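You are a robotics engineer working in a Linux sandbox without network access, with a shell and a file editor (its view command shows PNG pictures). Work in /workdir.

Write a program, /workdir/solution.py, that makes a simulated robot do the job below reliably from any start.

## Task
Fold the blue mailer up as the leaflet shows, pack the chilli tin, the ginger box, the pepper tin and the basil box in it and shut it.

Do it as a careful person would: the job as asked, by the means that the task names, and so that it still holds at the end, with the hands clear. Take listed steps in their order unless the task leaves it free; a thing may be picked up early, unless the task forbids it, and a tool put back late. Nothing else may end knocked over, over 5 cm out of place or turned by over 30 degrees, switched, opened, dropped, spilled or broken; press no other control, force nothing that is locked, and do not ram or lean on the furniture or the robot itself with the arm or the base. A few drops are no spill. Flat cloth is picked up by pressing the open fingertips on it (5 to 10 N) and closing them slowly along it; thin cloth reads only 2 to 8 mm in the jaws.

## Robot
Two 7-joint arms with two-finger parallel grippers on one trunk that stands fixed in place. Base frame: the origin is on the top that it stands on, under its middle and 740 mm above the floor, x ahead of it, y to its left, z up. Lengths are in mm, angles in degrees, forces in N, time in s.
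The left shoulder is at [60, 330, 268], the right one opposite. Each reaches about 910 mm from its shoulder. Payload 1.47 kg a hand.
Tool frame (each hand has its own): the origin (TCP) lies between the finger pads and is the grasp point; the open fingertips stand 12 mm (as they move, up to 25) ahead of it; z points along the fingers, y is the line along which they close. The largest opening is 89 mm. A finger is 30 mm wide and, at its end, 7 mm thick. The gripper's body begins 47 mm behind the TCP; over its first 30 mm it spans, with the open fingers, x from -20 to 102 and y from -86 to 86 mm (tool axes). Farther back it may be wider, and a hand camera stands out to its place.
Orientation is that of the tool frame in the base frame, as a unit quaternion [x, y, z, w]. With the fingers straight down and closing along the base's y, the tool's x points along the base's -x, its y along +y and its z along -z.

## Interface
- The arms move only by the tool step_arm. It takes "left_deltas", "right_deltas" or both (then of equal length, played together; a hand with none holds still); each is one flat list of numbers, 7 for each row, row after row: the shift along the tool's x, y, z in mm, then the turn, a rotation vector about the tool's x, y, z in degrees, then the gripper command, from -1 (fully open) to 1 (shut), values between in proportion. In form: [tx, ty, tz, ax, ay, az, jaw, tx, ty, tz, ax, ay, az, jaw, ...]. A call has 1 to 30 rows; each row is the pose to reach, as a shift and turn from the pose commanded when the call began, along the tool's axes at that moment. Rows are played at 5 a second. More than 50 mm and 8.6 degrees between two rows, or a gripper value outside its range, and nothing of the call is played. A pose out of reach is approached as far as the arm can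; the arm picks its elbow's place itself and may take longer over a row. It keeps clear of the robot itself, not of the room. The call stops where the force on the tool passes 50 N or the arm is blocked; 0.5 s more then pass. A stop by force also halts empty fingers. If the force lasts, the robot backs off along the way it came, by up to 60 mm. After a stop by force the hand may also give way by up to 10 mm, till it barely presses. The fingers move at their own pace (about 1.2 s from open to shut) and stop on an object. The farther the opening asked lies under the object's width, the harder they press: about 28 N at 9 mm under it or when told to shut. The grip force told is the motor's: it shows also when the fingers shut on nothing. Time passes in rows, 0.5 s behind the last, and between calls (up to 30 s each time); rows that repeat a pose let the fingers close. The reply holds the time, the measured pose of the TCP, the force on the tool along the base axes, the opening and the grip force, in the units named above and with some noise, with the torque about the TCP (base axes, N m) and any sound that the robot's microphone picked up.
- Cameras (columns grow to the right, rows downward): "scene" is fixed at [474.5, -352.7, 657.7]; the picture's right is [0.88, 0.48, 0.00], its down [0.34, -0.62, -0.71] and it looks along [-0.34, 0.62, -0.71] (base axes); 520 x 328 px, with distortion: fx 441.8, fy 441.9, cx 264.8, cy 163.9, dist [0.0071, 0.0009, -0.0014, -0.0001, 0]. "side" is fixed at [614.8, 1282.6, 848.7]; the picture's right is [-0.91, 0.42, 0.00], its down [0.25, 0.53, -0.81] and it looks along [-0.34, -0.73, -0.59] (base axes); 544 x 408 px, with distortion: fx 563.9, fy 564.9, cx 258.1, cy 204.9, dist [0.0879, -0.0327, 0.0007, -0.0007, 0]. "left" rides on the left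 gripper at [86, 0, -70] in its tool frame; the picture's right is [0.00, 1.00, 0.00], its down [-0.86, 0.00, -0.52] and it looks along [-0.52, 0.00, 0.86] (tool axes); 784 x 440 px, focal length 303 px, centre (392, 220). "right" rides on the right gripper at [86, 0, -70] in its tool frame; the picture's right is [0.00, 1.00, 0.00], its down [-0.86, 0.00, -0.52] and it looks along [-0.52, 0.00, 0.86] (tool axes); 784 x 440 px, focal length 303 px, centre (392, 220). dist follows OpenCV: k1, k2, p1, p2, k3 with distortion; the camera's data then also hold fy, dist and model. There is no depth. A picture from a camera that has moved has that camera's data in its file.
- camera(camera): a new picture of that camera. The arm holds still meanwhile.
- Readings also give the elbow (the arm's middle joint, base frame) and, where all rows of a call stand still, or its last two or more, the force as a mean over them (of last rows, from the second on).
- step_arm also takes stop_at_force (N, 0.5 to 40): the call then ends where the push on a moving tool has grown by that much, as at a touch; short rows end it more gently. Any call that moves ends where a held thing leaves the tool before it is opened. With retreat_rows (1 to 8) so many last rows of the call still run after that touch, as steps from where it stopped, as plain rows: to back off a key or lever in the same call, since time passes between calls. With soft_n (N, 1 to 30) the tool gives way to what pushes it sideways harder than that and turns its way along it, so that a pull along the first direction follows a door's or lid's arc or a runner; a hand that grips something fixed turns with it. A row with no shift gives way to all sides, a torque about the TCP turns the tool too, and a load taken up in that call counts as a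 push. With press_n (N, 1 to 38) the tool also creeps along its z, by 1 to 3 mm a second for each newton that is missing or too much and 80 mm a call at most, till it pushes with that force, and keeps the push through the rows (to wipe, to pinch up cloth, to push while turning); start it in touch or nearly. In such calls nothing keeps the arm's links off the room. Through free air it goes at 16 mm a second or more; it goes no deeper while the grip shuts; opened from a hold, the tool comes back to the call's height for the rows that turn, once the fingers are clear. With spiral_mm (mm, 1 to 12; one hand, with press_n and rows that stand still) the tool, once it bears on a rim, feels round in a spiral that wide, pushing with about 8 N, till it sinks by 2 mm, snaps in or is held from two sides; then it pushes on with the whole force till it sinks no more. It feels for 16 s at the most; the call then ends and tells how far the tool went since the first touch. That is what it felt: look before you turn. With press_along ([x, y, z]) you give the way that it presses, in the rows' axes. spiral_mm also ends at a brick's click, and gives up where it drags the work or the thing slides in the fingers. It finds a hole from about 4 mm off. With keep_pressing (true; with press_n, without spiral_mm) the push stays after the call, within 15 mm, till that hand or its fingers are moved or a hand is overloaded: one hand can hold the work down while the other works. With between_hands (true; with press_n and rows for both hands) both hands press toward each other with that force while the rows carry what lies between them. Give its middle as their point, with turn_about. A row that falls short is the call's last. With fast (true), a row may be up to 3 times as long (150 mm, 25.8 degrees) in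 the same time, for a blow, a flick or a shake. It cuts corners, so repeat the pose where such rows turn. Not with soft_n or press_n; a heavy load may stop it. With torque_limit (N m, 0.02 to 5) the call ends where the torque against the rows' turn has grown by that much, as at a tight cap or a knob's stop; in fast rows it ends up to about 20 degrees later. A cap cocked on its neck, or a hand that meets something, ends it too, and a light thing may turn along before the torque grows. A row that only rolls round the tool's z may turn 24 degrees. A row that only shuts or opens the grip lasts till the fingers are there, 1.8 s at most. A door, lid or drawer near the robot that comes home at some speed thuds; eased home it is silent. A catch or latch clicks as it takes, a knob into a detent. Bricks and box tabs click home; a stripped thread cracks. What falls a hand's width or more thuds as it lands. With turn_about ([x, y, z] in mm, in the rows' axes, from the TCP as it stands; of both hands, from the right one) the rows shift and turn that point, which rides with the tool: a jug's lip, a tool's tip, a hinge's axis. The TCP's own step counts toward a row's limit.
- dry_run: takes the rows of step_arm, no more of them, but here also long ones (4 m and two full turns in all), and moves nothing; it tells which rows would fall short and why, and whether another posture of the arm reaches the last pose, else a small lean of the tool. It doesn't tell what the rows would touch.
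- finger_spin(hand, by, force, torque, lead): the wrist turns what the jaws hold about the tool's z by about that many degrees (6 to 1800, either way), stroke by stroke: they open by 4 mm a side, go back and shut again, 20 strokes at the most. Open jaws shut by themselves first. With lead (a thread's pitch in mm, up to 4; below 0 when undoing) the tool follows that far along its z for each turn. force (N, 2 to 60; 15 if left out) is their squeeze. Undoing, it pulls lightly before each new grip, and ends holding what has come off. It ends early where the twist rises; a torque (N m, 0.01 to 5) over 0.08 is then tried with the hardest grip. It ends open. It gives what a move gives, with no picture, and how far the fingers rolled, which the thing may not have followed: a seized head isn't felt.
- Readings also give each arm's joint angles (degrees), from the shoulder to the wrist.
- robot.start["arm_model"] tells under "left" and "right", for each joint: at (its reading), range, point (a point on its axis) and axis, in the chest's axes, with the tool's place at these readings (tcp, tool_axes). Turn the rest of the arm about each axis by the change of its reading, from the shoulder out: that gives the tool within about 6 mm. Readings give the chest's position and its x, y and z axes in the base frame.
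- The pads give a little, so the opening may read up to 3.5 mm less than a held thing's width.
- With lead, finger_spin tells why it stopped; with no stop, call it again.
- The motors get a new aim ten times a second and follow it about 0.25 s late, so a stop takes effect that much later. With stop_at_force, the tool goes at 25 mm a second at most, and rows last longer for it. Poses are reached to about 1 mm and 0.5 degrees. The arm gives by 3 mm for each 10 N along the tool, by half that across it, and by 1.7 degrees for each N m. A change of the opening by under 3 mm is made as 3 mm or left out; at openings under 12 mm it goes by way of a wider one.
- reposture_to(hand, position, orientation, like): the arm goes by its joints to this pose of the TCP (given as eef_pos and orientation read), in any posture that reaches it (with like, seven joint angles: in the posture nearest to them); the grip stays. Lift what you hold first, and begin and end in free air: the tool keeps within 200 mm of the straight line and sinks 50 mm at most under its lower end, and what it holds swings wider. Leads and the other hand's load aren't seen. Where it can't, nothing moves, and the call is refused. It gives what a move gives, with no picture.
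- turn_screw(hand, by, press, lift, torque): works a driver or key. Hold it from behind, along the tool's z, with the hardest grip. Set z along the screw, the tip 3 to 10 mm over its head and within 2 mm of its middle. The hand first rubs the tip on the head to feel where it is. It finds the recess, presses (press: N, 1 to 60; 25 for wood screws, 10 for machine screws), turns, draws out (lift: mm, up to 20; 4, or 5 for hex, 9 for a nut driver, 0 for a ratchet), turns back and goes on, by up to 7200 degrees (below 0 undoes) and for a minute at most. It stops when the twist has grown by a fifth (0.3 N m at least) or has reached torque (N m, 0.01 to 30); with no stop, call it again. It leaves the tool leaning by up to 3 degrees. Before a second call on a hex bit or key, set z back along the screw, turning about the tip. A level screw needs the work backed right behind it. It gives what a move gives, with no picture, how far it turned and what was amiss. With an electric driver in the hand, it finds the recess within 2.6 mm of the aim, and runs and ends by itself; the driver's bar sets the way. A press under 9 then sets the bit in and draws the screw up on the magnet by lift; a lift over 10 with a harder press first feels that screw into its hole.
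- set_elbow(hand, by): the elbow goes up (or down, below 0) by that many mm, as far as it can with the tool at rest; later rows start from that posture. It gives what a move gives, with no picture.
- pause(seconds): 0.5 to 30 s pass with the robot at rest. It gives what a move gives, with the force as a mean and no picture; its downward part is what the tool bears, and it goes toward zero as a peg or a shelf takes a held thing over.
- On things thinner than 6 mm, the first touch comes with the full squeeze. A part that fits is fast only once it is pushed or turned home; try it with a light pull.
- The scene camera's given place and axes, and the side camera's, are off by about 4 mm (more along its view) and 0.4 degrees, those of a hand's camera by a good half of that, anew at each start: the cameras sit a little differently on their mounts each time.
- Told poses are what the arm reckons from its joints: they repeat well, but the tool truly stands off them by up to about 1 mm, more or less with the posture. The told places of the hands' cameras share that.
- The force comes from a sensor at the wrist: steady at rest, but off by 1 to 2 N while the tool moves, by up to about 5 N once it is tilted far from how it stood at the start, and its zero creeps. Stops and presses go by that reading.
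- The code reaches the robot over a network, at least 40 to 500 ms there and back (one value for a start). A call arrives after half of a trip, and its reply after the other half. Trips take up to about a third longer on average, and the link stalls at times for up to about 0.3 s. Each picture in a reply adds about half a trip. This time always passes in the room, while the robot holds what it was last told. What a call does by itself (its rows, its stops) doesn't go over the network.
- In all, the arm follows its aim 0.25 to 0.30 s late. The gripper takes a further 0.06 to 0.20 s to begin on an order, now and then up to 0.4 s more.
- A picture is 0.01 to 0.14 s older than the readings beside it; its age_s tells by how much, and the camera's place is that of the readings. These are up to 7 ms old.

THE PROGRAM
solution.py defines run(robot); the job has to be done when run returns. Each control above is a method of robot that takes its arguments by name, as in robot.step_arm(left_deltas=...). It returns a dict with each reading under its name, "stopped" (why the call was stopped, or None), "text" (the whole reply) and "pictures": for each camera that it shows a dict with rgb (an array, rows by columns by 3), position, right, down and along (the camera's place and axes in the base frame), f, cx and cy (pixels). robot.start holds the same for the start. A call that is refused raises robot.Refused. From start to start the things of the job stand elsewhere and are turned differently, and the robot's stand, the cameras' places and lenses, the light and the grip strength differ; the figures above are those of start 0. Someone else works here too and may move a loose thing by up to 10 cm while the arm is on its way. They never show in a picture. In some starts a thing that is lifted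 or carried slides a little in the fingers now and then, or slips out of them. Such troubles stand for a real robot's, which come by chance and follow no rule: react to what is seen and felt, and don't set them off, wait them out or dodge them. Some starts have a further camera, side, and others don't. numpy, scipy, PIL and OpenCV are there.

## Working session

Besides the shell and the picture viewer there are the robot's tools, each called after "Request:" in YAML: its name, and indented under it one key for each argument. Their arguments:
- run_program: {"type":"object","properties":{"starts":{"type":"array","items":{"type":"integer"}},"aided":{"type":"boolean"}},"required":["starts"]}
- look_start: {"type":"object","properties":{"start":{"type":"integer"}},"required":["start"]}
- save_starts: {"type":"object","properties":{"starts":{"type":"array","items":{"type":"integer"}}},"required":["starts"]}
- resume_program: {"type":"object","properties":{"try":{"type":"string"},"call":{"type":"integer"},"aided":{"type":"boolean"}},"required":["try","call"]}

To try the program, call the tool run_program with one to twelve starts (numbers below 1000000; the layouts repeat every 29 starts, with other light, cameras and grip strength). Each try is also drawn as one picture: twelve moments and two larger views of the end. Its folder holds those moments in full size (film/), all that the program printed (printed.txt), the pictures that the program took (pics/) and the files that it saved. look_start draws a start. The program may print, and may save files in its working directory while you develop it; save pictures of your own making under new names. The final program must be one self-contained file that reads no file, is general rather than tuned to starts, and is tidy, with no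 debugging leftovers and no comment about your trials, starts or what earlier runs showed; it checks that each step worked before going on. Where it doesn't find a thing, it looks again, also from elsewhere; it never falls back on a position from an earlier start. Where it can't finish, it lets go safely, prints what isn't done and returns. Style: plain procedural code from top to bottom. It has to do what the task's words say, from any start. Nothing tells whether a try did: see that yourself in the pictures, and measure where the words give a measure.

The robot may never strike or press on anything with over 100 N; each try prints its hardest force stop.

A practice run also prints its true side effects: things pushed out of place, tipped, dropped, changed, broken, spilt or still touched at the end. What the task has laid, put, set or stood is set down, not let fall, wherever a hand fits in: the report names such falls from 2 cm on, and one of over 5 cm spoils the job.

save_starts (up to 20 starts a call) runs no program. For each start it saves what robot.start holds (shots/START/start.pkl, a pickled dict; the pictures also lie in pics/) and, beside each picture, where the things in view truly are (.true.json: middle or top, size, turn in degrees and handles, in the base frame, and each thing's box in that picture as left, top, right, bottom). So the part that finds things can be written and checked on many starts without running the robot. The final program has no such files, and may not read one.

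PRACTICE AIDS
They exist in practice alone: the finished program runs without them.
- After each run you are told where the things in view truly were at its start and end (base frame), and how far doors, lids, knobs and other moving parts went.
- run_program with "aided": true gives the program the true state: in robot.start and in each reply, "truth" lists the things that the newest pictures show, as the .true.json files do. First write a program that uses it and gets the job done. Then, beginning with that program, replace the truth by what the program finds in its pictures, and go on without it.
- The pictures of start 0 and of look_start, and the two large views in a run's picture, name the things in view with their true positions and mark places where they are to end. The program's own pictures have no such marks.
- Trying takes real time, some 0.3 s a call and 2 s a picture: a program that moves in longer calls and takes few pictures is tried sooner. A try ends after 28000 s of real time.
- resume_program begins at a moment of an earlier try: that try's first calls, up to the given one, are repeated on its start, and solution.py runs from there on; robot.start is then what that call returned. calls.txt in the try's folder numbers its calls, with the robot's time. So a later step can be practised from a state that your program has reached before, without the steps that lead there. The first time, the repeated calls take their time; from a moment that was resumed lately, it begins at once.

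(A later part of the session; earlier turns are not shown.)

```bash
cd /workdir; cat dev/steps.py
```

```text
# ---------------------------------------------------------------- the steps of the job
# Each takes the number of its attempt, and raises Failed unless it has seen or felt that it worked.

def lookouts(hand, attempt):
    """Poses high over the table from which a hand's camera looks all round, the nearest first.

    The hand draws back only a little from where it first stood, since the room behind its elbow is not known yet.
    """
    way, bearing = np.sign(polar(hand, S['aim'][hand])[5] + 0.01), (28 - 20 * (attempt % 2)) * (-1 if hand == 'left' else 1)
    radius = np.clip(S['first radius'][hand] - 120, 270, 400)
    return [from_polar(hand, [radius, bearing, 335 - S['shoulder'][hand][2], 0, 0, way * roll], 0.0) for roll in (135, 45, -45, -135)]


def look_round(attempt):
    """Pictures all round from both hands, and from the fixed cameras."""
    views = []
    for hand in HANDS:
        set_jaw(hand, 0.0)
        rise(hand, 335)
    for hand in sorted(HANDS, key=lambda hand: -gap(arm_balls(hand, arc(hand, S['aim'][hand], lookouts(hand, attempt)[0], 60)),
                                                    arm_balls(OTHER[hand], [S['aim'][OTHER[hand]]]))):
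        if not swing(hand, lookouts(hand, attempt)[0]):
            hurry(hand, arc(hand, S['aim'][hand], lookouts(hand, attempt)[0], 60))
    for hand in HANDS:
        for k, pose in enumerate(lookouts(hand, attempt)):
            if k and not swing(hand, pose):
                hurry(hand, arc(hand, S['aim'][hand], pose, 60))
            dwell(0.5)
            views += pictures([hand])
    return views + pictures(['scene', 'side'])


def survey(attempt):
    """Find the blank, the table and the spices, and how the cameras sit on their mounts."""
    views = pictures(S['mounts']) + look_round(attempt)
    S['place'] = fit(views, search(views, (300, 0, 0), (400, 600, 180)), S['angles'], {})[0]
    shown, matched = agreement(views, S['place'], S['angles'])
    require(matched > max(200, shown / 3), 'the blank is not in sight')
    set_casts(views)
    S['place'] = fit(views, S['place'], S['angles'], {}, (8, 6, 4, 3, 3), list(S['mounts']))[0]
    map_room([view for view in views if view['name'] in HANDS])
    spots = table_spots(np.zeros(3), 1000)
    for name in SPICES:
        place, clarity = find_spice(views, name, spots[mapped('clear', spots) < 5, :2], 26)
        if clarity > CLEARLY:
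            S['spices'][name] = place
            set_heights(np.where(np.linalg.norm(CELLS[..., :2] - place[:2], axis=-1) < 85, S['heights'].clip(0, 30), S['heights']))
    keep_survey(views)  # DEV


def raise_front(attempt):
    """Fold the front wall so far over that it springs back to nearly upright."""
    task = front_lift()
    hand, hold, (k,) = prepare(task, back_crease(front_grips()) if S['angles']['back'] < 12 else back_fold())
    stroke = task[0][0][k]
    let_go(*HANDS)
    press_down(OTHER[hand], hold, 23)
    if S['angles']['front'] < 12:
        lift_edge(hand, stroke[0], np.array([0, -1, 0]), (16, 14, 18)[attempt % 3], 38)
        see({'front': 18})
        require(S['angles']['front'] > 7, 'the front wall has stayed flat')
    first = int(max(S['angles']['front'] - 30, 0) // 6)
    reach(hand, shifted(stroke[first], [0, -8, 0]))
    follow(hand, stroke[first + 1:], 10, 8)
    dwell(2)
    follow(hand, stroke[:7:-2] + [shifted(stroke[7], [0, -8, 35])], 25, 8)
    let_go(*HANDS)
    see({'front': 79})
    require(S['angles']['front'] > 62, 'the front wall has not stayed up')


def crease_back(attempt):
    """Break in the back wall's crease by tilting the floor up against it."""
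    hand, hold, (k,) = prepare(back_crease(front_grips()), front_lift(), back_fold())
    pinch_front(hand, front_grips()[k])
    stroke = back_crease([aimed(hand)])[0][0][0]
    press_down(OTHER[hand], hold, 20)
    follow(hand, stroke, 15)
    dwell(5)
    follow(hand, stroke[:-7:-1], 20)
    let_go(OTHER[hand])
    S['angles']['back'] = 32
    if not watch(OTHER[hand], arm_balls(hand, [placed(S['place'], pose) for pose in stroke])):
        rise(OTHER[hand], 125)
    follow(hand, stroke[-7::-1], 20)
    S['front at rest'] -= 16
    see({'back': 32})
    require(S['angles']['back'] > 20, 'the back wall has stayed flat')


def raise_back(attempt):
    hand, hold, (k,) = prepare(back_fold())
    stroke = back_fold(147 + 3 * min(attempt, 2))[0][0][k]
    let_go(*HANDS)
    press_down(OTHER[hand], hold, 22)
    reach(hand, shifted(stroke[0], [0, 25, 0]))
    follow(hand, stroke, 25)
    dwell(4)
    follow(hand, stroke[::-2][:8], 49)
    see({'back': 76})
    let_go(*HANDS)
    require(S['angles']['back'] > 65, 'the back wall has not stayed up')


def fold_ears(attempt, s, next_task):
    hand, hold, choice = prepare(ear_fold(s), next_task)
    go_ahead(hand, ear_strokes(s, 1)[0][0], hold)
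    pinch_front(OTHER[hand], hold)
    for k, end, name in zip(choice, (1, -1), (SIDES[s] + ' back ear', SIDES[s] + ' front ear')):
        if S['angles'][name] < 72:
            fold_over(hand, ear_strokes(s, end, 156 + 3 * min(attempt, 2))[k], 3)
            rise(hand, 125)
            see({name: 84})
            require(S['angles'][name] >= 72, 'the %s has not stayed in' % name)


def raise_strip(attempt, s, next_task):
    """Break in the three creases of a side wall."""
    hand, hold, (k,) = prepare(strip_lift(s), next_task)
    stroke = strip_strokes(s)[k]
    go_ahead(hand, shifted(stroke[0], [s * 20, 0, 0]), hold)
    pinch_front(OTHER[hand], hold)
    outer, top, inner = (SIDES[s] + part for part in (' outer', ' top', ' inner'))
    if on_panel(S['angles'], inner, s * 234, 0)[2] < 14:
        lift_edge(hand, stroke[0], np.array([s, 0, 0]), (10, 12, 9)[attempt % 3], 46)
    reach(hand, shifted(stroke[0], [s * 8, 0, 0]))
    follow(hand, stroke[1:], 15, 8)
    dwell(2)
    follow(hand, [shifted(stroke[-4], 25 * UP), shifted(stroke[-8], [s * 25, 0, 10])], 35)
    rise(hand, 170)
    see({outer: 42, top: 30, inner: 11})
    require(on_panel(S['angles'], inner, s * 234, 0)[2] > 92, 'the %s wall has not stayed up' % SIDES[s])


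def square_front(hand, s):
    """While a hand keeps a rolled wall flat, the other one holds the front wall upright: leaning in, that would prop up the rim."""
    room, _, grip, _ = best_way(S['place'], ([[[aimed(hand)]]],) + second_wall(s)[1:], [hand])
    let_go(OTHER[hand])
    if room > -8:
        S['hold'][hand] = 'wall'
        pinch_front(OTHER[hand], grip)
        S['hold'][hand] = None


def seat_tabs(hand, s, jaw):
    """With the fingers lightly shut on a rolled wall, the palm presses on its rim till the tabs click."""
    follow(hand, [straddling(s, 99.5 - jaw / 2, 99.5 + jaw / 2, z) for z in (21, 21, 21, 14)], 3)
    for newtons, opening in ((24, jaw), (33, jaw), (37, jaw), (37, jaw), (35, 13)):
        if S['clicks'] < 2:
            lean_on(hand, -newtons * UP, opening)
    follow(hand, [straddling(s, 93, 106, 21)], 5)


def roll_in(hand, s):
    """Roll a side wall in over the ears, squeeze it flat and press its tabs into their slots."""
    outer, top, inner = (SIDES[s] + part for part in (' outer', ' top', ' inner'))
    (stroke,) = roll_strokes(s)
    if S['angles'][top] + S['angles'][inner] > 68:
        stroke[:7] = catch_stroke(s, S['angles'][outer])
    reach(hand, stroke[0])
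    follow(hand, stroke[:4], 20)
    follow(hand, stroke[4:7], 6)
    if S['hold'][OTHER[hand]] == 'press':
        bear_down(OTHER[hand], 5)
    S['angles'].update({outer: 55, top: 55, inner: 55})
    follow(hand, stroke[7:] + stroke[-1:] * 2, 6)
    for jaw in (6, 4, 7):
        # The tabs scrape over the floor; where they stick, rocking the grip outward eases them on.
        for rock in (0, 10, 10, 12, 12, 12):
            if S['clicks'] < 2 and measured(hand)[2] > 11.5:
                middle = max(105.5 - measured(hand)[2] / 2, 98)
                follow(hand, [straddling(s, middle, middle, 21, angle) for angle in (rock, rock, 0, 0)])
        if S['clicks'] < 2 and 7 < measured(hand)[2] < 13:
            S['angles'].update({outer: 90, top: 70, inner: 110})
            if jaw == 7:
                let_go(OTHER[hand])
            elif S['hold'][OTHER[hand]] != 'front':
                square_front(hand, s)
            seat_tabs(hand, s, jaw)
    follow(hand, [straddling(s, 80, 120, z) for z in (21, 21, 100)], 25)
    rise(hand, 170)


def check_wall(s):
    require(S['clicks'], 'the tabs of the %s wall have not clicked home' % SIDES[s])
    S['angles'].update({SIDES[s] + part: 90 for part in (' outer', ' top', ' inner', ' back ear', ' front ear')}, front=89, back=89)
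    S['front at rest'] = 89
    see({'front': 89, 'back': 89, SIDES[s] + ' outer': 90})
    require(min(S['angles'][name] for name in ('front', 'back', SIDES[s] + ' outer')) > 80, 'the %s wall does not hold' % SIDES[s])
    S['clicks'] = 0


def brace(hand, s, grip, hold):
    """Set the front and back walls upright, for the other hand to keep them so by their ears on the far side."""
    pinch_front(hand, grip)
    stroke = min(brace_strokes(-s, S['angles']['back']), key=lambda stroke: distance(stroke[-1], hold))
    reach(OTHER[hand], stroke[0])
    see()
    follow(OTHER[hand], stroke, 3, 3)
    for newtons in (10, 16):
        bear_down(OTHER[hand], newtons)
    see({'back': 90})
    require(S['angles']['back'] > 84, 'the back wall has not come upright')
    let_go(hand)
    see({'front': 88})
    require(S['angles']['front'] > 80, 'the front wall has not stayed upright')


def roll_first_wall(attempt, s):
    if not S['clicks']:
        task = first_wall(s)
        hand, hold, (k, _) = prepare(task)
        if S['angles'][SIDES[s] + ' outer'] < 80:
            brace(hand, s, task[0][0][k][0], hold)
        let_go(hand)
        roll_in(hand, s)
    check_wall(s)


def roll_second_wall(attempt, s):
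    if not S['clicks']:
        hand, hold, _ = prepare(second_wall(s))
        go_ahead(hand, roll_strokes(s)[0][0], hold)
        pinch_front(OTHER[hand], hold)
        roll_in(hand, s)
    check_wall(s)


def table_spots(middle, radius, apart=7):
    spots = middle * [1, 1, 0] + np.mgrid[-radius:radius:apart, -radius:radius:apart, 0:1].reshape(3, -1).T
    return spots[mapped('table', spots) > -10]


def spice_grips(name, grips):
    """Some grips, as they lie on a spice where it was last seen, either way round."""
    place = S['spices'][name]
    bottom = 4 * (mapped('clear', place[:3] * [1, 1, 0]) < 0)
    return [shifted(placed(place[:3] + half * UP, grip), bottom * UP) for half in (0, 180) for grip in grips]


def opened(grip, lift=0):
    return shifted(grip, lift * UP, min(grip[2] + 20, OPEN))


def pick_room(hand, grip):
    balls, room, _ = arm_room(hand, *stacked([opened(grip, 60), opened(grip)]))
    return min(room[0], gap(balls[1, :-5], S['stand'][hand]), gap(balls.reshape(-1, 4), mailer_balls()) + 20, 20)


def pick_rooms(name, grips):
    return {hand: max(pick_room(hand, grip) for grip in spice_grips(name, grips)) for hand in HANDS}


def pick(hand, name, grips, roll):
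    """Take a spice by one of some grips, with the wrist near a given roll if it can. Returns that grip."""
    for _ in range(3):
        k = np.argmax([pick_room(hand, grip) - abs(polar(hand, grip)[5] - roll) / 20 - distance(S['aim'][hand], grip) / 100
                       for grip in spice_grips(name, grips)])
        grip = spice_grips(name, grips)[k]
        if distance(S['aim'][hand], opened(grip, 45)) < 15:
            break
        require(pick_room(hand, grip) > -20, 'the %s is out of reach' % name)
        travel(hand, opened(grip, 45))
        set_jaw(hand, OPEN)
        place, clarity = find_spice(pictures([hand]), name, table_spots(grip[0], 130)[:, :2], S['spices'].pop(name)[3])
        audit_spice(name, place, clarity)  # DEV
        require(clarity > CLEARLY, 'the %s is not where it was' % name)
        S['spices'][name] = place
    resync(hand)
    move(hand, [opened(grip, 25)] * 3)
    require(not move(hand, [opened(grip)], 6, stop_at_force=6), 'the fingers met the ' + name)
    move(hand, [shifted(grip, 0, grip[2] - 14)] * 3)
    S['hold'][hand], S['rest'] = 'spice', grip
    S['lifted'].add(name)
    del S['spices'][name]
    hurry(hand, between(S['aim'][hand], shifted(S['aim'][hand], 30 * UP), 10, 8))
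    require(abs(measured(hand)[2] - grip[2]) < 5, 'the %s is not in the fingers' % name)
    return grips[k % len(grips)]


def set_down(hand):
    """Put a held spice down at its resting place or, failing that, on what lies below. It is never let go in the air."""
    if measured(hand)[2] > S['aim'][hand][2] + 6:
        try:
            travel(hand, shifted(S['rest'], 35 * UP, S['aim'][hand][2]))
        except (Failed, S['robot'].Refused) as trouble:
            print('set down: %s' % trouble)
        resync(hand)
        move(hand, [at_height(S['aim'][hand], S['rest'][0][2] - 4)], 5, stop_at_force=5)
        require(measured(hand)[0][2] < S['rest'][0][2] + 28, 'the spice cannot be set down')
        S['hold'][hand] = None
        set_jaw(hand, opened(measured(hand))[2])
    S['hold'][hand] = None


def bring_out(name):
    """Move a spice that cannot be taken by its ends where it lies to a free spot where it can."""
    rooms, start = pick_rooms(name, side_grips()), S['spices'][name]
    hand = max(HANDS, key=rooms.get)
    grip = pick(hand, name, side_grips(), 0)
    spots = table_spots(start[:3], 360, 20)
    spots = spots[spots[:, 0] > 0]
    free = np.min([mapped('clear', spots) - 50, mapped('table', spots) - 40, gap(np.c_[spots, 0 * spots[:, 0]][:, None], mailer_balls()) - 90], 0)
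    ks = np.repeat(np.argsort(-free)[:200], 18)
    places = spots[ks] + np.outer(np.arange(len(ks)) % 18 * 20, UP)
    ends = [opened(placed(half * UP, spice_grip(SPICES[name][0])), 30) for half in (0, 180)]
    _, room, roll = arm_room(hand, *poses_at(places, [opened(grip, 30)] + ends))
    room = np.min([free[ks], room[:, 0], room[:, 1:].max(1)], 0).clip(None, 20)
    way = np.linalg.norm(places[:, :2] - start[:2], axis=1) + abs(roll[:, 0] - S['reply'][hand + '_joint angles'][6])
    place = places[np.argmax(room - way / 30)]
    print('   bring out', *map(round, rooms.values()), start, place, room.max())  # DEV
    S['rest'] = placed(place, grip)
    set_down(hand)
    S['spices'][name] = np.r_[place, 22]
    rise(hand, 90)


def slide_in_fingers(hand, name):
    """How far a held spice has slid toward the mailer's back."""
    length = SPICES[name][0]
    require(abs(measured(hand)[2] - length) < 5, 'the %s has left the fingers' % name)
    tcp, axes, _ = spice_grip(length)
    top = measured(hand)[0] + measured(hand)[1] @ axes.T @ (23 * UP - tcp)
    place, clarity = find_spice(pictures([hand]), name, table_spots(top, 21)[:, :2], top[2])
    print('   in fingers', (place[[0, 1, 3]] - top) @ turn(UP, S['place'][2]), round(clarity, 2))  # DEV
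    slide = (place[[0, 1, 3]] - top) @ turn(UP, S['place'][2])[:, 1]
    return slide if clarity > CLEARLY and 3.5 < abs(slide) < 20 else 0.0


def in_mailer(place):
    return (abs(to_mailer(S['place'], place[:3])[:2]) < (85, 50)).all()


def pack(attempt, name):
    length = SPICES[name][0]
    if name not in S['spices']:
        let_go(*HANDS)
        spots = table_spots(np.zeros(3), 1000)[:, :2]
        for other in S['spices'].values():
            spots = spots[np.linalg.norm(spots - other[:2], axis=1) > 50 - 12 * attempt]
        place, clarity = find_spice(look_round(attempt), name, spots, 24)
        audit_spice(name, place, clarity)  # DEV
        require(clarity > CLEARLY, 'the %s is not in sight' % name)
        if in_mailer(place):
            return
        S['spices'][name] = place
    if max(pick_rooms(name, [spice_grip(length)]).values()) < -6:
        let_go(*HANDS)
        bring_out(name)
    rooms = pick_rooms(name, [spice_grip(length)])
    print('   pick rooms', *map(round, rooms.values()))  # DEV
    hand = prepare(packing(), wing_fold(1), wing_fold(-1), closing(), workers=[hand for hand in HANDS if rooms[hand] > max(rooms.values()) - 5])[0]
    let_go(*HANDS)
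    grip = shifted(slot(*SLOTS[name], length), 0, length - 14)
    pick(hand, name, [spice_grip(length)], polar(hand, placed(S['place'], grip))[5])
    reach(hand, shifted(grip, [0, -20 - grip[0][1], 80]))
    grip = shifted(grip, [0, -slide_in_fingers(hand, name), 0])
    for shift in (0, -6, 6, -12, 12):
        follow(hand, [shifted(aimed(hand), 4 * UP), at_height(shifted(grip, [0, shift, 0]), aimed(hand)[0][2] + 4)], 20)
        follow(hand, [shifted(grip, [0, shift, -1])], 5, stop_at_force=5)
        if aimed(hand)[0][2] < grip[0][2] + 15:
            break
    require(aimed(hand)[0][2] < grip[0][2] + 32, 'the %s does not go into the mailer' % name)
    S['hold'][hand] = None
    follow(hand, [shifted(aimed(hand), 0, length + 4)] * 2)
    follow(hand, [shifted(aimed(hand), 16 * UP)])
    if SLOTS[name][0] > 0:
        stroke = nudge(SLOTS[name][1])
        follow(hand, [shifted(stroke[-1], 16 * UP)])
        set_jaw(hand, 0.0)
        follow(hand, [shifted(stroke[0], 16 * UP)] * 2 + stroke, 25)
    rise(hand, 150)
    place, clarity = find_spice(pictures([hand]), name, table_spots(to_world(S['place'], np.zeros(3)), 100)[:, :2], 25)
    audit_spice(name, place, clarity)  # DEV
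    require(clarity > CLEARLY / 2 and in_mailer(place), 'the %s does not lie in the mailer' % name)


def fold_wing(attempt, s):
    name = SIDES[s] + ' wing'
    hand, hold, (k,) = prepare(wing_fold(s), *[wing_fold(-s)] * int(S['angles'][SIDES[-s] + ' wing'] < 45), closing())
    stroke = wing_strokes(s, 152 + 3 * min(attempt, 2))[k]
    let_go(hand)
    go_ahead(hand, stroke[0], hold)
    pinch_flap(OTHER[hand], hold)
    fold_over(hand, stroke, 3)
    see({name: 81})
    require(S['angles'][name] > 72, 'the %s has not stayed in' % name)


def hold_rim():
    """Pin the mailer down by a side wall for the work on its lid. Returns the other hand and the numbers of its strokes."""
    if 'press' not in S['hold'].values():
        hand, hold, choice = prepare(closing())
        let_go(*HANDS)
        press_down(OTHER[hand], hold, 20)
        see()
        S['closing'] = hand, choice
    return S['closing']


def tip_flap(attempt):
    hand, (k, _, _) = hold_rim()
    pinch_flap(hand, closing()[0][0][k][0])
    grip = aimed(hand)
    follow(hand, [tipped(grip, angle) for angle in steps(0, 50, 6)], 20, 6.5)
    dwell(1.5)
    follow(hand, [tipped(grip, angle) for angle in steps(50, 26, 7)], 20, 8)
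    let_go(hand)
    follow(hand, [shifted(grip, 65 * UP, 42)], 45, 8)
    see({'flap': 24})
    require(S['angles']['flap'] > 14, 'the flap has stayed straight')


def fold_flap(attempt):
    hand, (_, k, _) = hold_rim()
    stroke = flap_strokes(S['angles'], 126 + 4 * min(attempt, 2))[k]
    reach(hand, shifted(stroke[0], 20 * UP))
    follow(hand, stroke)
    dwell(1.5)
    follow(hand, stroke[:4:-1] + [shifted(stroke[4], 30 * UP)], 12)
    see({'lid': 0, 'flap': 69})
    require(S['angles']['flap'] > 55, 'the flap has not stayed down')


def shut_lid(attempt):
    if S['angles']['flap'] < 55:
        fold_flap(attempt)
    hand, (_, _, k) = hold_rim()
    stroke = shut_strokes(S['angles'])[k]
    camera = heading(stroke[0][1][:, 0])
    if S['angles']['lid'] < 72:
        reach(hand, shifted(stroke[0], 20 * UP))
        follow(hand, stroke)
        rise(hand, 150)
        S['angles'].update({'left wing': 89, 'right wing': 89})
        see({'lid': 84, 'flap': 95})
        require(S['angles']['lid'] >= 72, 'the flap has not gone in')
    reach(hand, fingers([0, -42, 110], camera))
    follow(hand, [fingers([0, -42, 58], camera)], 5, stop_at_force=9)
    dwell(3)
    rise(hand, 150)
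    let_go(*HANDS)
    for hand in HANDS:
        watch(hand, mailer_balls())
    S['angles']['flap'] = 90
    see({'lid': 90})
    require(S['angles']['back'] + S['angles']['lid'] > 176, 'the lid has not stayed shut')


def recover():
    """After a mishap: let go, the holding hand last, and take the hands clear to where they see the mailer."""
    S['waiting'] = None
    for hand in sorted(HANDS, key=lambda hand: bool(S['hold'][hand])) * 2:
        if S['hold'][hand] == 'spice':
            set_down(hand)
        elif S['hold'][hand]:
            let_go(hand)
        elif 1.2 < measured(hand)[2] < 50:
            set_jaw(hand, 60.0)
        rise(hand, 170)
        if 'place' in S:
            watch(hand, mailer_balls())


def do(step, *details):
    """Do a step, in a few attempts if need be."""
    S['ample'] = AMPLE
    for attempt in range(5):
        try:
            if attempt:
                recover()
            note(step.__name__, attempt, details)  # DEV
            if attempt and step is not survey:
                see({name: angle for name, angle in S['angles'].items() if name != 'floor'})
            return step(attempt, *details)
        except (Failed, S['robot'].Refused) as trouble:
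            print('%s: %s' % (step.__name__.replace('_', ' '), trouble))
    raise Failed(step.__name__.replace('_', ' '))


def main():
    do(survey)
    do(raise_front)
    do(crease_back)
    do(raise_front)
    do(raise_back)
    s = S.setdefault('first side', max(SIDES, key=lambda s: best_way(S['place'], ear_fold(s), HANDS)[0]))
    do(fold_ears, s, strip_lift(s))
    do(raise_strip, s, ear_fold(-s))
    do(fold_ears, -s, first_wall(s))
    do(roll_first_wall, s)
    do(raise_strip, -s, second_wall(-s))
    do(roll_second_wall, -s)
    for name in SPICES:
        do(pack, name)
    for s in SIDES:
        do(fold_wing, s)
    do(tip_flap)
    do(fold_flap)
    do(shut_lid)
```

```bash
cd /workdir; cat dev/ops.py
```

```text
# ---------------------------------------------------------------- travelling

DETOURS = (80, 125, 170, 230, 295, 345), (0, 90, -90, -170, -350), (0, 20, -20, 45, -45), (0, 0, 90, -90, -200), (0, 0, 45, -45, 90, -90)


def may_tip():
    """Whether the mailer lies loose with its back wall so little raised that it can tip over onto that."""
    return bool(6 < S['angles']['back'] < 45) and not any(S['hold'].values())


def mailer_balls(places=None):
    states = [S['angles']] + [dict(S['angles'], floor=S['angles']['back'])] * may_tip()
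    points = points_at(S['place'][None] if places is None else places, np.vstack([mailer_points(state) for state in states])).reshape(-1, 3)
    return np.float32(np.c_[points, np.full(len(points), 8.0)])


def arm_balls(hand, poses):
    return arm_room(hand, *stacked(poses))[0].reshape(-1, 4)


def path_rooms(hand, poses):
    """For each of some poses, the room that a hand's arm has: in itself, beside the other arm, beside the mailer and over it."""
    balls, room, _ = arm_room(hand, *stacked(poses))
    if S['hold'][hand] == 'spice':
        balls[:, :2, 3] += 15
        room = np.minimum(room, np.maximum(mapped('table', balls[:, 0]) / 8 - 5, -5))
    other, mailer = arm_balls(OTHER[hand], [S['aim'][OTHER[hand]]]), mailer_balls()
    return np.stack([room + 20, gap(balls, other), gap(balls[:, 2:-6], mailer) + 10, gap(balls[:, :2], mailer) + 8], 1)


def way_by(hand, ends, detours, tight):
    """A way from over one pose to over another: its spare room, its stops and its toll.

    Each end has a detour: the height to rise to, and the change of radius, bearing, height and roll from there.
    """
    above, over = (at_height(pose, max(detour[0], pose[0][2])) for pose, detour in zip(ends, detours))
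    away = [np.clip(polar(hand, pose) + np.insert(detour[1:], 3, [0, 0]), [245, -180, -190, -9, -9, -175], [800, 180, 120, 9, 9, 175])
            for pose, detour in zip((above, over), detours) if detour[1:].any()]
    stops = [above] + [from_polar(hand, q, over[2]) for q in away] + [over]
    poses = [shifted(p, 0, max(above[2], over[2])) for first, last in zip(stops, stops[1:]) for p in arc(hand, first, last, 30)]
    apart = np.array([[distance(at_height(pose, 0), at_height(other, 0)) for other in ends] for pose in poses])
    rooms = (path_rooms(hand, poses) - np.minimum((tight + apart[..., None] / 8).min(1), 20)).min(1)
    return rooms.min(), stops, np.sum(1 + np.exp(-rooms / 5))


def route(hand, start, end, trials=0):
    """The lowest clear way round the shoulder from over one pose to over another: its spare room and its stops.

    If no plain way is clear, the best one is varied in some trials.
    """
    tight, best = path_rooms(hand, [start, end]) + [-3, -3, -3, 99], None
    plain = [(height, out, aside, 0, 0) for height in DETOURS[0] for out in DETOURS[1] for aside in DETOURS[2]]
    for detour in sorted(plain, key=lambda d: d[0] + abs(d[1]) + 4 * abs(d[2]) + 100 * any(d[1:])):
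        way = way_by(hand, (start, end), np.array([detour] * 2), tight)
        if best is None or way[0] > min(best[0] + 3, -3):
            best, detours = way, np.array([detour] * 2)
        if best[0] >= -3:
            break
    dice = np.random.default_rng(0)
    for _ in range(trials if best[0] < -6 else 0):
        varied = np.where(dice.random((2, 5)) < 0.25, np.transpose([dice.choice(values, 2) for values in DETOURS]), detours)
        way = way_by(hand, (start, end), varied, tight)
        if way[2] < best[2]:
            best, detours = way, varied
    return best[:2]


def swing(hand, pose):
    """Go to a raised pose by the joints, which brings the elbow straight up again. Tells whether it went."""
    try:
        S['reply'] = S['robot'].reposture_to(hand=hand, position=pose[0].tolist(), like=posture(hand, *pose[:2])[2].tolist(),
                                             orientation=Rotation.from_matrix(pose[1]).as_quat().tolist())
    except S['robot'].Refused as refusal:
        print('   refused', hand, refusal, polar(hand, pose), S['reply'][hand + '_joint angles'])  # DEV
        return False
    S['aim'][hand] = (measured(hand) if S['reply']['stopped'] else pose)[:2] + S['aim'][hand][2:]
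    require(not (S['reply']['stopped'] and S['hold'][hand]), S['reply']['stopped'])
    return not S['reply']['stopped']


def lag(hand):
    return distance(measured(hand), S['aim'][hand])


def check_arrival(hand, slack):
    """Where an arm has not followed its aim, the next attempt is to be made with more room."""
    if lag(hand) > slack or abs(S['reply'][hand + '_joint angles'][2]) > 75:
        S['ample'] += 8
        raise Failed('the %s arm fell short' % hand)


def hurry(hand, poses):
    stopped = move(hand, poses) if S['hold'][hand] else move(hand, poses, 140, 25, fast=True)
    require(not stopped, stopped)


def convey(hand, poses):
    """Carry a spice gently through some raised poses, so that it isn't flung if it slips. The elbow is set right on the spot."""
    for k in range(0, len(poses), 2):
        stopped = move(hand, poses[k:k + 2], 30)
        require(not stopped, stopped)
        if abs(S['reply'][hand + '_joint angles'][2]) > 12 or lag(hand) > 8:
            swing(hand, S['aim'][hand])


def go(hand, pose, again=True):
    """Take a hand over everything to a pose of the base frame."""
    resync(hand)
    start = S['aim'][hand]
    if distance(start, pose) < 22:
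        hurry(hand, [pose])
        return
    room, stops = route(hand, start, pose, 600)
    if room < -3 or len(stops) > 2: print('   route', hand, round(room), *[p[0] for p in stops])  # DEV
    require(room > -40, 'the %s arm has no clear way' % hand)
    up = between(start, stops[0], 90, 8) + stops[:1] if stops[0][0][2] > start[0][2] + 1 else []
    change = abs(polar(hand, pose) - polar(hand, start))
    if S['hold'][hand] == 'spice':
        hurry(hand, up[:-1])
        convey(hand, [p for first, last in zip(stops, stops[1:]) for p in arc(hand, first, last, 80)])
        up, stops = [], stops[-1:]
    elif abs(S['reply'][hand + '_joint angles'][2]) + change[1] / 2 + change[5] / 4 > 30:
        hurry(hand, up[:-1])
        up = []
        while len(stops) > 1 and swing(hand, stops[1]):
            stops = stops[1:]
    across = [p for first, last in zip(stops, stops[1:]) for p in arc(hand, first, last, 80)]
    hurry(hand, up + across + across[-1:] + between(stops[-1], pose, 60, 8))
    if lag(hand) > 12 and again and abs(S['reply'][hand + '_joint angles'][2]) < 15:
        go(hand, pose, False)
    elif lag(hand) > 12:
        # From now on the spot that the wrist could not get to counts as slightly too tight.
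        S['stand'][hand] = np.vstack([S['stand'][hand], np.r_[posture(hand, *pose[:2])[1], -55]])
    check_arrival(hand, 12)


def watch(hand, avoid):
    """Take a free hand to a spot on its own side that is clear of some balls and from which its camera sees the mailer.

    Tells whether it had a clear way to one.
    """
    middle, start, shoulder = to_world(S['place'], [0, 30, 0]), S['aim'][hand], S['shoulder'][hand]
    poses = []
    for radius in (230, 300, 380, 470):
        for bearing in range(-84, 85, 12):
            facing = wrap(heading(shoulder + turn(UP, bearing) @ [radius, 0, 0] - middle) - bearing)
            past_fingers = np.clip(wrap(facing + np.array([-50, 50])), -150, 150)
            roll = past_fingers[abs(past_fingers - polar(hand, start)[5]).argmin()]
            poses += [from_polar(hand, [radius, bearing, z - shoulder[2], 0, 0, roll], start[2]) for z in (220, 345)]
    balls, room, roll = arm_room(hand, *stacked(poses))
    things = np.vstack([avoid, mailer_balls(), arm_balls(OTHER[hand], [shifted(S['aim'][OTHER[hand]], z * UP) for z in (0, 100, 200)])])
    room, spots = np.minimum(room + 30, [gap(arm, things) for arm in balls]), stacked(poses)[0]
    cost = (20 * np.maximum(55 - room, 0) + 0.6 * np.linalg.norm(spots - start[0], axis=1)
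            + 3 * np.maximum(110 - spots[:, 1] * np.sign(shoulder[1]), 0)
            + np.maximum(np.linalg.norm(spots - middle, axis=1), 330) + 0.5 * abs(roll - S['reply'][hand + '_joint angles'][6]))
    for k, trials in zip(np.argsort(cost)[[0, 1, 2, 3, 5, 8, 12, 17, 0, 2, 8]], [0] * 8 + [600] * 3):
        if route(hand, start, poses[k], trials)[0] >= (-15 if trials else -6):
            go(hand, poses[k])
            return True
    return False


def make_way(hand, avoid):
    """Clear a free hand from some balls; where the other hand hems it in, that one draws back first."""
    if S['hold'][hand] or S['waiting'] == hand or gap(arm_balls(hand, [S['aim'][hand]]), avoid) > 30 or watch(hand, avoid):
        return
    print('   hemmed', hand)  # DEV
    require(not S['hold'][OTHER[hand]], 'the %s arm is hemmed in' % hand)
    home = from_polar(hand, [330, 0, 0, 0, 0, 0], 0.0)
    watch(OTHER[hand], arm_balls(hand, arc(hand, at_height(S['aim'][hand], home[0][2]), home, 60)))
    watch(hand, avoid)


def travel(hand, pose):
    """Go to a pose of the base frame; the other hand makes way unless it holds something."""
    start = S['aim'][hand]
    room, stops = route(hand, start, pose)
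    if room < -3 or len(stops) > 2 or path_rooms(hand, [pose])[0, 1] < 15:
        height = max(170, start[0][2], pose[0][2])
        make_way(OTHER[hand], arm_balls(hand, arc(hand, at_height(start, height), at_height(pose, height), 60) + [pose]))
    if S['waiting'] == hand:
        S['waiting'] = None
    go(hand, pose)


def rise(hand, height):
    resync(hand)
    if S['aim'][hand][0][2] < height - 1:
        hurry(hand, between(S['aim'][hand], at_height(S['aim'][hand], height), 90, 8))


def set_jaw(hand, jaw):
    """Open or shut empty fingers and wait for them."""
    for _ in range(3):
        if abs(measured(hand)[2] - jaw) > 3:
            move(hand, [shifted(S['aim'][hand], 0, jaw)])
    S['aim'][hand] = shifted(S['aim'][hand], 0, jaw)


def dwell(seconds):
    """Let a crease set."""
    S['reply'] = S['robot'].pause(seconds=seconds)


# ---------------------------------------------------------------- looking at the mailer

def support(views, place, angles):
    """How well some pictures bear out a state of the mailer: edges found count for it, edges missing and wood in place of card against it."""
    shown, matched = agreement(views, place, angles)
    wood = sum(np.sum(blueness(view, to_world(place, mailer_points(angles))[None]) < -0.5) for view in views)
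    return matched - 3 * (shown - matched + wood) if matched > 0.45 * shown else -9999


def measure(views, place, expected):
    """Fit the mailer near a place. The panels in expected are tried at other angles too. Returns place, angles and whether they are sure."""
    angles, before = dict(S['angles'], **expected), {name: S['angles'][name] for name in expected}
    slack = {name: 12 if name in expected else 3 for name in PANELS if name in expected or abs(angles[name]) > 5 or name in ('lid', 'flap')}
    others = [{name: angle} for name in expected for angle in range(0, 97, 3) if angle < max(expected[name], before[name]) + 20 or len(expected) > 5]
    place, angles, spread = fit(views, place, {name: angles[name] * (name in slack) for name in PANELS}, slack)
    for _ in range(min(len(expected), 4)):
        states = [angles] + [dict(angles, **before)] * (len(expected) > 1 and before != expected)
        trials = [angles] + [dict(state, **other) for state in states for other in others]
        best = max(trials, key=lambda trial: support(views, place, trial) + (30 + 2 * len(expected)) * (trial is angles))
        if best is angles:
            break
        place, angles, spread = fit(views, place, best, slack)
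    shown, matched = agreement(views, place, angles)
    sure = spread < 2 and matched > max(60, 0.55 * shown)
    DBG['q'] = ['s%.1f %d/%d' % (spread, matched, shown)]  # DEV
    return place, angles, sure


def measure_at_rest(views, place, expected):
    """Measure the mailer as it lies on its floor or, if it has tipped, on its half-raised back wall."""
    S['angles']['floor'] = 0.0
    level = measure(views, place, expected)
    if may_tip():
        tipped_back = measure(views, level[0], dict(expected, floor=S['angles']['back']))
        if tipped_back[1]['floor'] > 8 and support(views, *tipped_back[:2]) > support(views, *level[:2]) + 100:
            return tipped_back
    return level


def see(expected={}):
    """Measure the mailer's place and folds, from other viewpoints too if need be. expected holds the angles that have just changed."""
    for attempt in range(4):
        views = pictures(S['mounts'])
        place, angles, sure = measure_at_rest(views, S['place'], expected)
        place, angles, sure = audit(views, expected, place, angles, sure)  # DEV
        if not sure:
            place, angles, sure = measure_at_rest(views, search(views, S['place'], (130, 130, 45)), expected)
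        if sure:
            S['place'], S['angles'] = place, angles
            return views
        free = [hand for hand in HANDS if not S['hold'][hand]]
        for hand in free[attempt % 2:][:1] or free:
            watch(hand, np.r_[S['aim'][hand][0], 20][None])
    raise Failed('the mailer cannot be made out')


# ---------------------------------------------------------------- hands at the mailer

def aimed(hand):
    """The commanded pose of a hand in the mailer's frame."""
    tcp, axes, jaw = S['aim'][hand]
    return to_mailer(S['place'], tcp), turn(UP, -S['place'][2]) @ axes, jaw


def reach(hand, pose):
    """Bring a hand down to a pose of the mailer's frame; if the mailer lies loose, make sure that it is still there."""
    target = placed(S['place'], pose)
    travel(hand, target)
    if not S['hold'][OTHER[hand]]:
        see()
        require(distance(placed(S['place'], pose), target) < 20, 'the mailer has moved')
        travel(hand, placed(S['place'], pose))
    if not S['hold'][hand]:
        set_jaw(hand, pose[2])
    resync(hand)


def follow(hand, poses, mm=8, degrees=4, **options):
    """Move through poses of the mailer's frame. Only a touch that was asked for may stop that."""
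    slack = 10 + lag(hand) + np.linalg.norm(force(hand)) + 30 * ('press_n' in options)
    stopped = move(hand, [placed(S['place'], pose) for pose in poses], mm, degrees, **options)
    require(not stopped or 'as was asked' in stopped, stopped)
    check_arrival(hand, slack + np.linalg.norm(force(hand)))
    return stopped


def let_go(*hands):
    for hand in hands:
        hold, S['hold'][hand], grip = S['hold'][hand], None, aimed(hand)
        if hold == 'press':
            follow(hand, [shifted(grip, (16 + 0.6 * force(hand)[2]) * UP)], 12)
        elif hold == 'front':
            follow(hand, [spread(grip, jaw) for jaw in (16, 30, 45, 60, 72, 72)], 15)
            set_jaw(hand, 72)
            rise(hand, 160 if may_tip() else 125)
            S['angles']['front'] = S['front at rest']
            if not S['hold'][OTHER[hand]]:
                S['place'] = S['place'] + turn(UP, S['place'][2])[:, 1] * (89 - S['front at rest']) / 3
        elif hold in ('flap', 'wall'):
            set_jaw(hand, 42)
            follow(hand, [shifted(grip, -65 * grip[1][:, 2], 42)], 45)


def go_ahead(hand, pose, hold):
    """Where the other hand, at its hold, would bar a hand's way to a pose, send the hand ahead to wait over that."""
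    other, over = OTHER[hand], placed(S['place'], shifted(pose, 20 * UP))
    aim, S['aim'][other] = S['aim'][other], placed(S['place'], hold)
    room, S['aim'][other] = route(hand, S['aim'][hand], over)[0], aim
    if room < -10:
        print('   ahead', hand, round(room))  # DEV
        let_go(*HANDS)
        travel(hand, over)
        S['waiting'] = hand


def lean_on(hand, push, jaw=None):
    """Shift a hand's aim so that it presses with about a given force, a vector in the mailer's frame."""
    move(hand, [shifted(S['aim'][hand], 0.38 * (force(hand) + turn(UP, S['place'][2]) @ push), jaw)] * 2, 3, 4)


def bear_down(hand, newtons):
    """Press straight down, and keep pressing while the other hand works."""
    follow(hand, [aimed(hand)] * 5, press_n=newtons, press_along=(-aimed(hand)[1][2]).tolist(), keep_pressing=True)
    S['hold'][hand] = 'press'


def press_down(hand, pose, newtons):
    """Pin the card to the table with the fingertips."""
    reach(hand, shifted(pose, 25 * UP))
    follow(hand, [shifted(pose, z * UP) for z in np.r_[14, steps(4, -newtons / 3, 3)]], 12)
    for _ in range(2):
        lean_on(hand, -newtons * UP)
    bear_down(hand, newtons)
    S['angles']['floor'] = 0.0
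    require(force(hand)[2] > newtons / 2 and distance(measured(hand), placed(S['place'], pose)) < 12, 'the card is not pinned down')


def holding(hand, hold, grip):
    return S['hold'][hand] == hold and distance(aimed(hand), grip) < 16


def squeeze(hand, hold):
    """Wait till the fingers have shut on a wall."""
    for _ in range(4):
        opening = measured(hand)[2]
        move(hand, [S['aim'][hand]] * 2)
        if measured(hand)[2] > opening - 1:
            break
    S['hold'][hand] = hold
    require(1.2 < measured(hand)[2] < 12, 'the fingers have no hold on the ' + hold)


def pinch_front(hand, grip):
    """Take the front wall, unless the hand has it there already; the outer finger sets it upright."""
    if not holding(hand, 'front', grip):
        let_go(*[each for each in HANDS if S['hold'][each] != 'wall'])
        wide = 28 + 62.5 * cos(S['angles']['front'] - 6)
        rim, level_rim = (on_panel(dict(S['angles'], floor=floor), 'front', 0, -124) for floor in (S['angles']['floor'], 0))
        astride_rim = shifted(spread(grip, wide), rim - level_rim)
        reach(hand, shifted(astride_rim, 50 * UP))
        S['front at rest'] = S['angles']['front']
        require(not follow(hand, [astride_rim, spread(grip, wide)], 15, stop_at_force=8), 'the fingers met the top of the front wall')
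        follow(hand, [spread(grip, jaw) for jaw in steps(wide, 0, 14)], 15)
        squeeze(hand, 'front')
        follow(hand, [shifted(grip, -1.5 * UP)])
        S['angles']['front'] = 88
        see()


def pinch_flap(hand, grip):
    """Take the upright flap where it stands, unless the hand has it there already."""
    if not holding(hand, 'flap', grip):
        let_go(hand)
        over = shifted(grip, [0, on_panel(S['angles'], 'flap', 0, 280)[1] - grip[0][1], 0], 50)
        reach(hand, shifted(over, 62 * UP))
        require(not follow(hand, [over], 20, stop_at_force=6), 'the fingers met the top of the flap')
        follow(hand, [grip] * 3)
        squeeze(hand, 'flap')
        see()


def touch_table(hand, pose):
    """Set the shut fingertips lightly on the table."""
    reach(hand, shifted(pose, 20 * UP))
    follow(hand, [shifted(pose, z * UP) for z in np.r_[14, 8, 4, steps(2, -7, 1.5)]], stop_at_force=3)


def lift_edge(hand, edge, way, newtons, last):
    """Get a flat panel off the table: push on its cut edge, carry it up by friction and let the crease set a little."""
    touch_table(hand, shifted(edge, 6 * way))
    start = shifted(aimed(hand), -3 * way)
    inward = (-edge[1].T @ way).tolist()
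    follow(hand, [start] * 6, press_n=newtons / 2, press_along=inward, keep_pressing=True)
    if S['hold'][OTHER[hand]] == 'press':
        lean_on(OTHER[hand], 0.7 * newtons * way - force(OTHER[hand]) * UP)
        bear_down(OTHER[hand], 23)
    follow(hand, [start] * 4 + [shifted(start, 62.5 * (way * (cos(a) - 1) + UP * sin(a))) for a in steps(0, last, last / 18)],
           press_n=newtons, press_along=inward)
    dwell(1.5)
    follow(hand, [shifted(aimed(hand), (62.5 * (1 - cos(last)) + 0.7 * newtons + 8) * way)], 12)
    resync(hand)
    follow(hand, [at_height(shifted(edge, 8 * way), aimed(hand)[0][2]), shifted(edge, 8 * way)], 12)


def fold_over(hand, stroke, seconds):
    """Lead a panel round its crease, let that set and go back the same way."""
    reach(hand, stroke[0])
    follow(hand, stroke, 12, 8)
    dwell(seconds)
    follow(hand, stroke[:0:-2] + stroke[:1], 30, 8)


# ---------------------------------------------------------------- moving the mailer

def push(hand, grip, places):
    """Slide the flat blank through some places by a finger at its edge."""
    out = unit(BLANK_MIDDLE - to_mailer(places[0], to_world(places[1], BLANK_MIDDLE)))
    make_way(OTHER[hand], arm_balls(hand, [placed(place, grip) for place in places]))
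    touch_table(hand, shifted(grip, 6 * out))
    grip = at_height(grip, measured(hand)[0][2] + 0.2)
    stopped = move(hand, [placed(place, grip) for place in places], 8, 4)
    S['place'] = places[-1]
    follow(hand, [shifted(aimed(hand), 6 * out), shifted(aimed(hand), 6 * out + 20 * UP)])
    rise(hand, 170)
    require(not stopped, stopped)
    see()


def carry(hand, grip, places):
    """Slide the mailer through some places by its front wall."""
    if not holding(hand, 'front', grip):
        let_go(*HANDS)
    make_way(OTHER[hand], np.vstack([arm_balls(hand, [placed(place, grip) for place in places]), mailer_balls(places)[::5]]))
    pinch_front(hand, grip)
    poses = [placed(place, at_height(aimed(hand), grip[0][2])) for place in places[1:]]
    stopped = move(hand, poses + [poses[-1], shifted(poses[-1], -1.5 * UP)], 25, 6)
    S['place'] = places[-1]
    require(not stopped, stopped)
    see()


def prepare(*tasks, workers=HANDS):
    """Bring the mailer to where the first task, and if possible the others, can be done. Returns its worker, hold and strokes' numbers."""
    flat = S['angles']['front'] < 30
    for _ in range(8):
        room, worker, hold, choice = best_way(S['place'], tasks[0], workers)
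        legs = room < S['ample'] and S['angles']['back'] + S['angles']['lid'] < 102 and (plan_pushes(tasks[0]) if flat else plan_carry(tasks, workers))
        if not legs:
            break
        for hand, grip, places in legs:
            miss = S['place'] - places[0]
            if np.linalg.norm([miss[0], miss[1], 3 * wrap(miss[2])]) < 15:
                (push if flat else carry)(hand, grip, places + miss)
    print('   plan', round(room), worker, hold and (hold[0], round(heading(hold[1][:, 0]))), choice)  # DEV
    require(room > -12 and not legs, 'the arms have no room at the mailer')
    return worker, hold, choice
```

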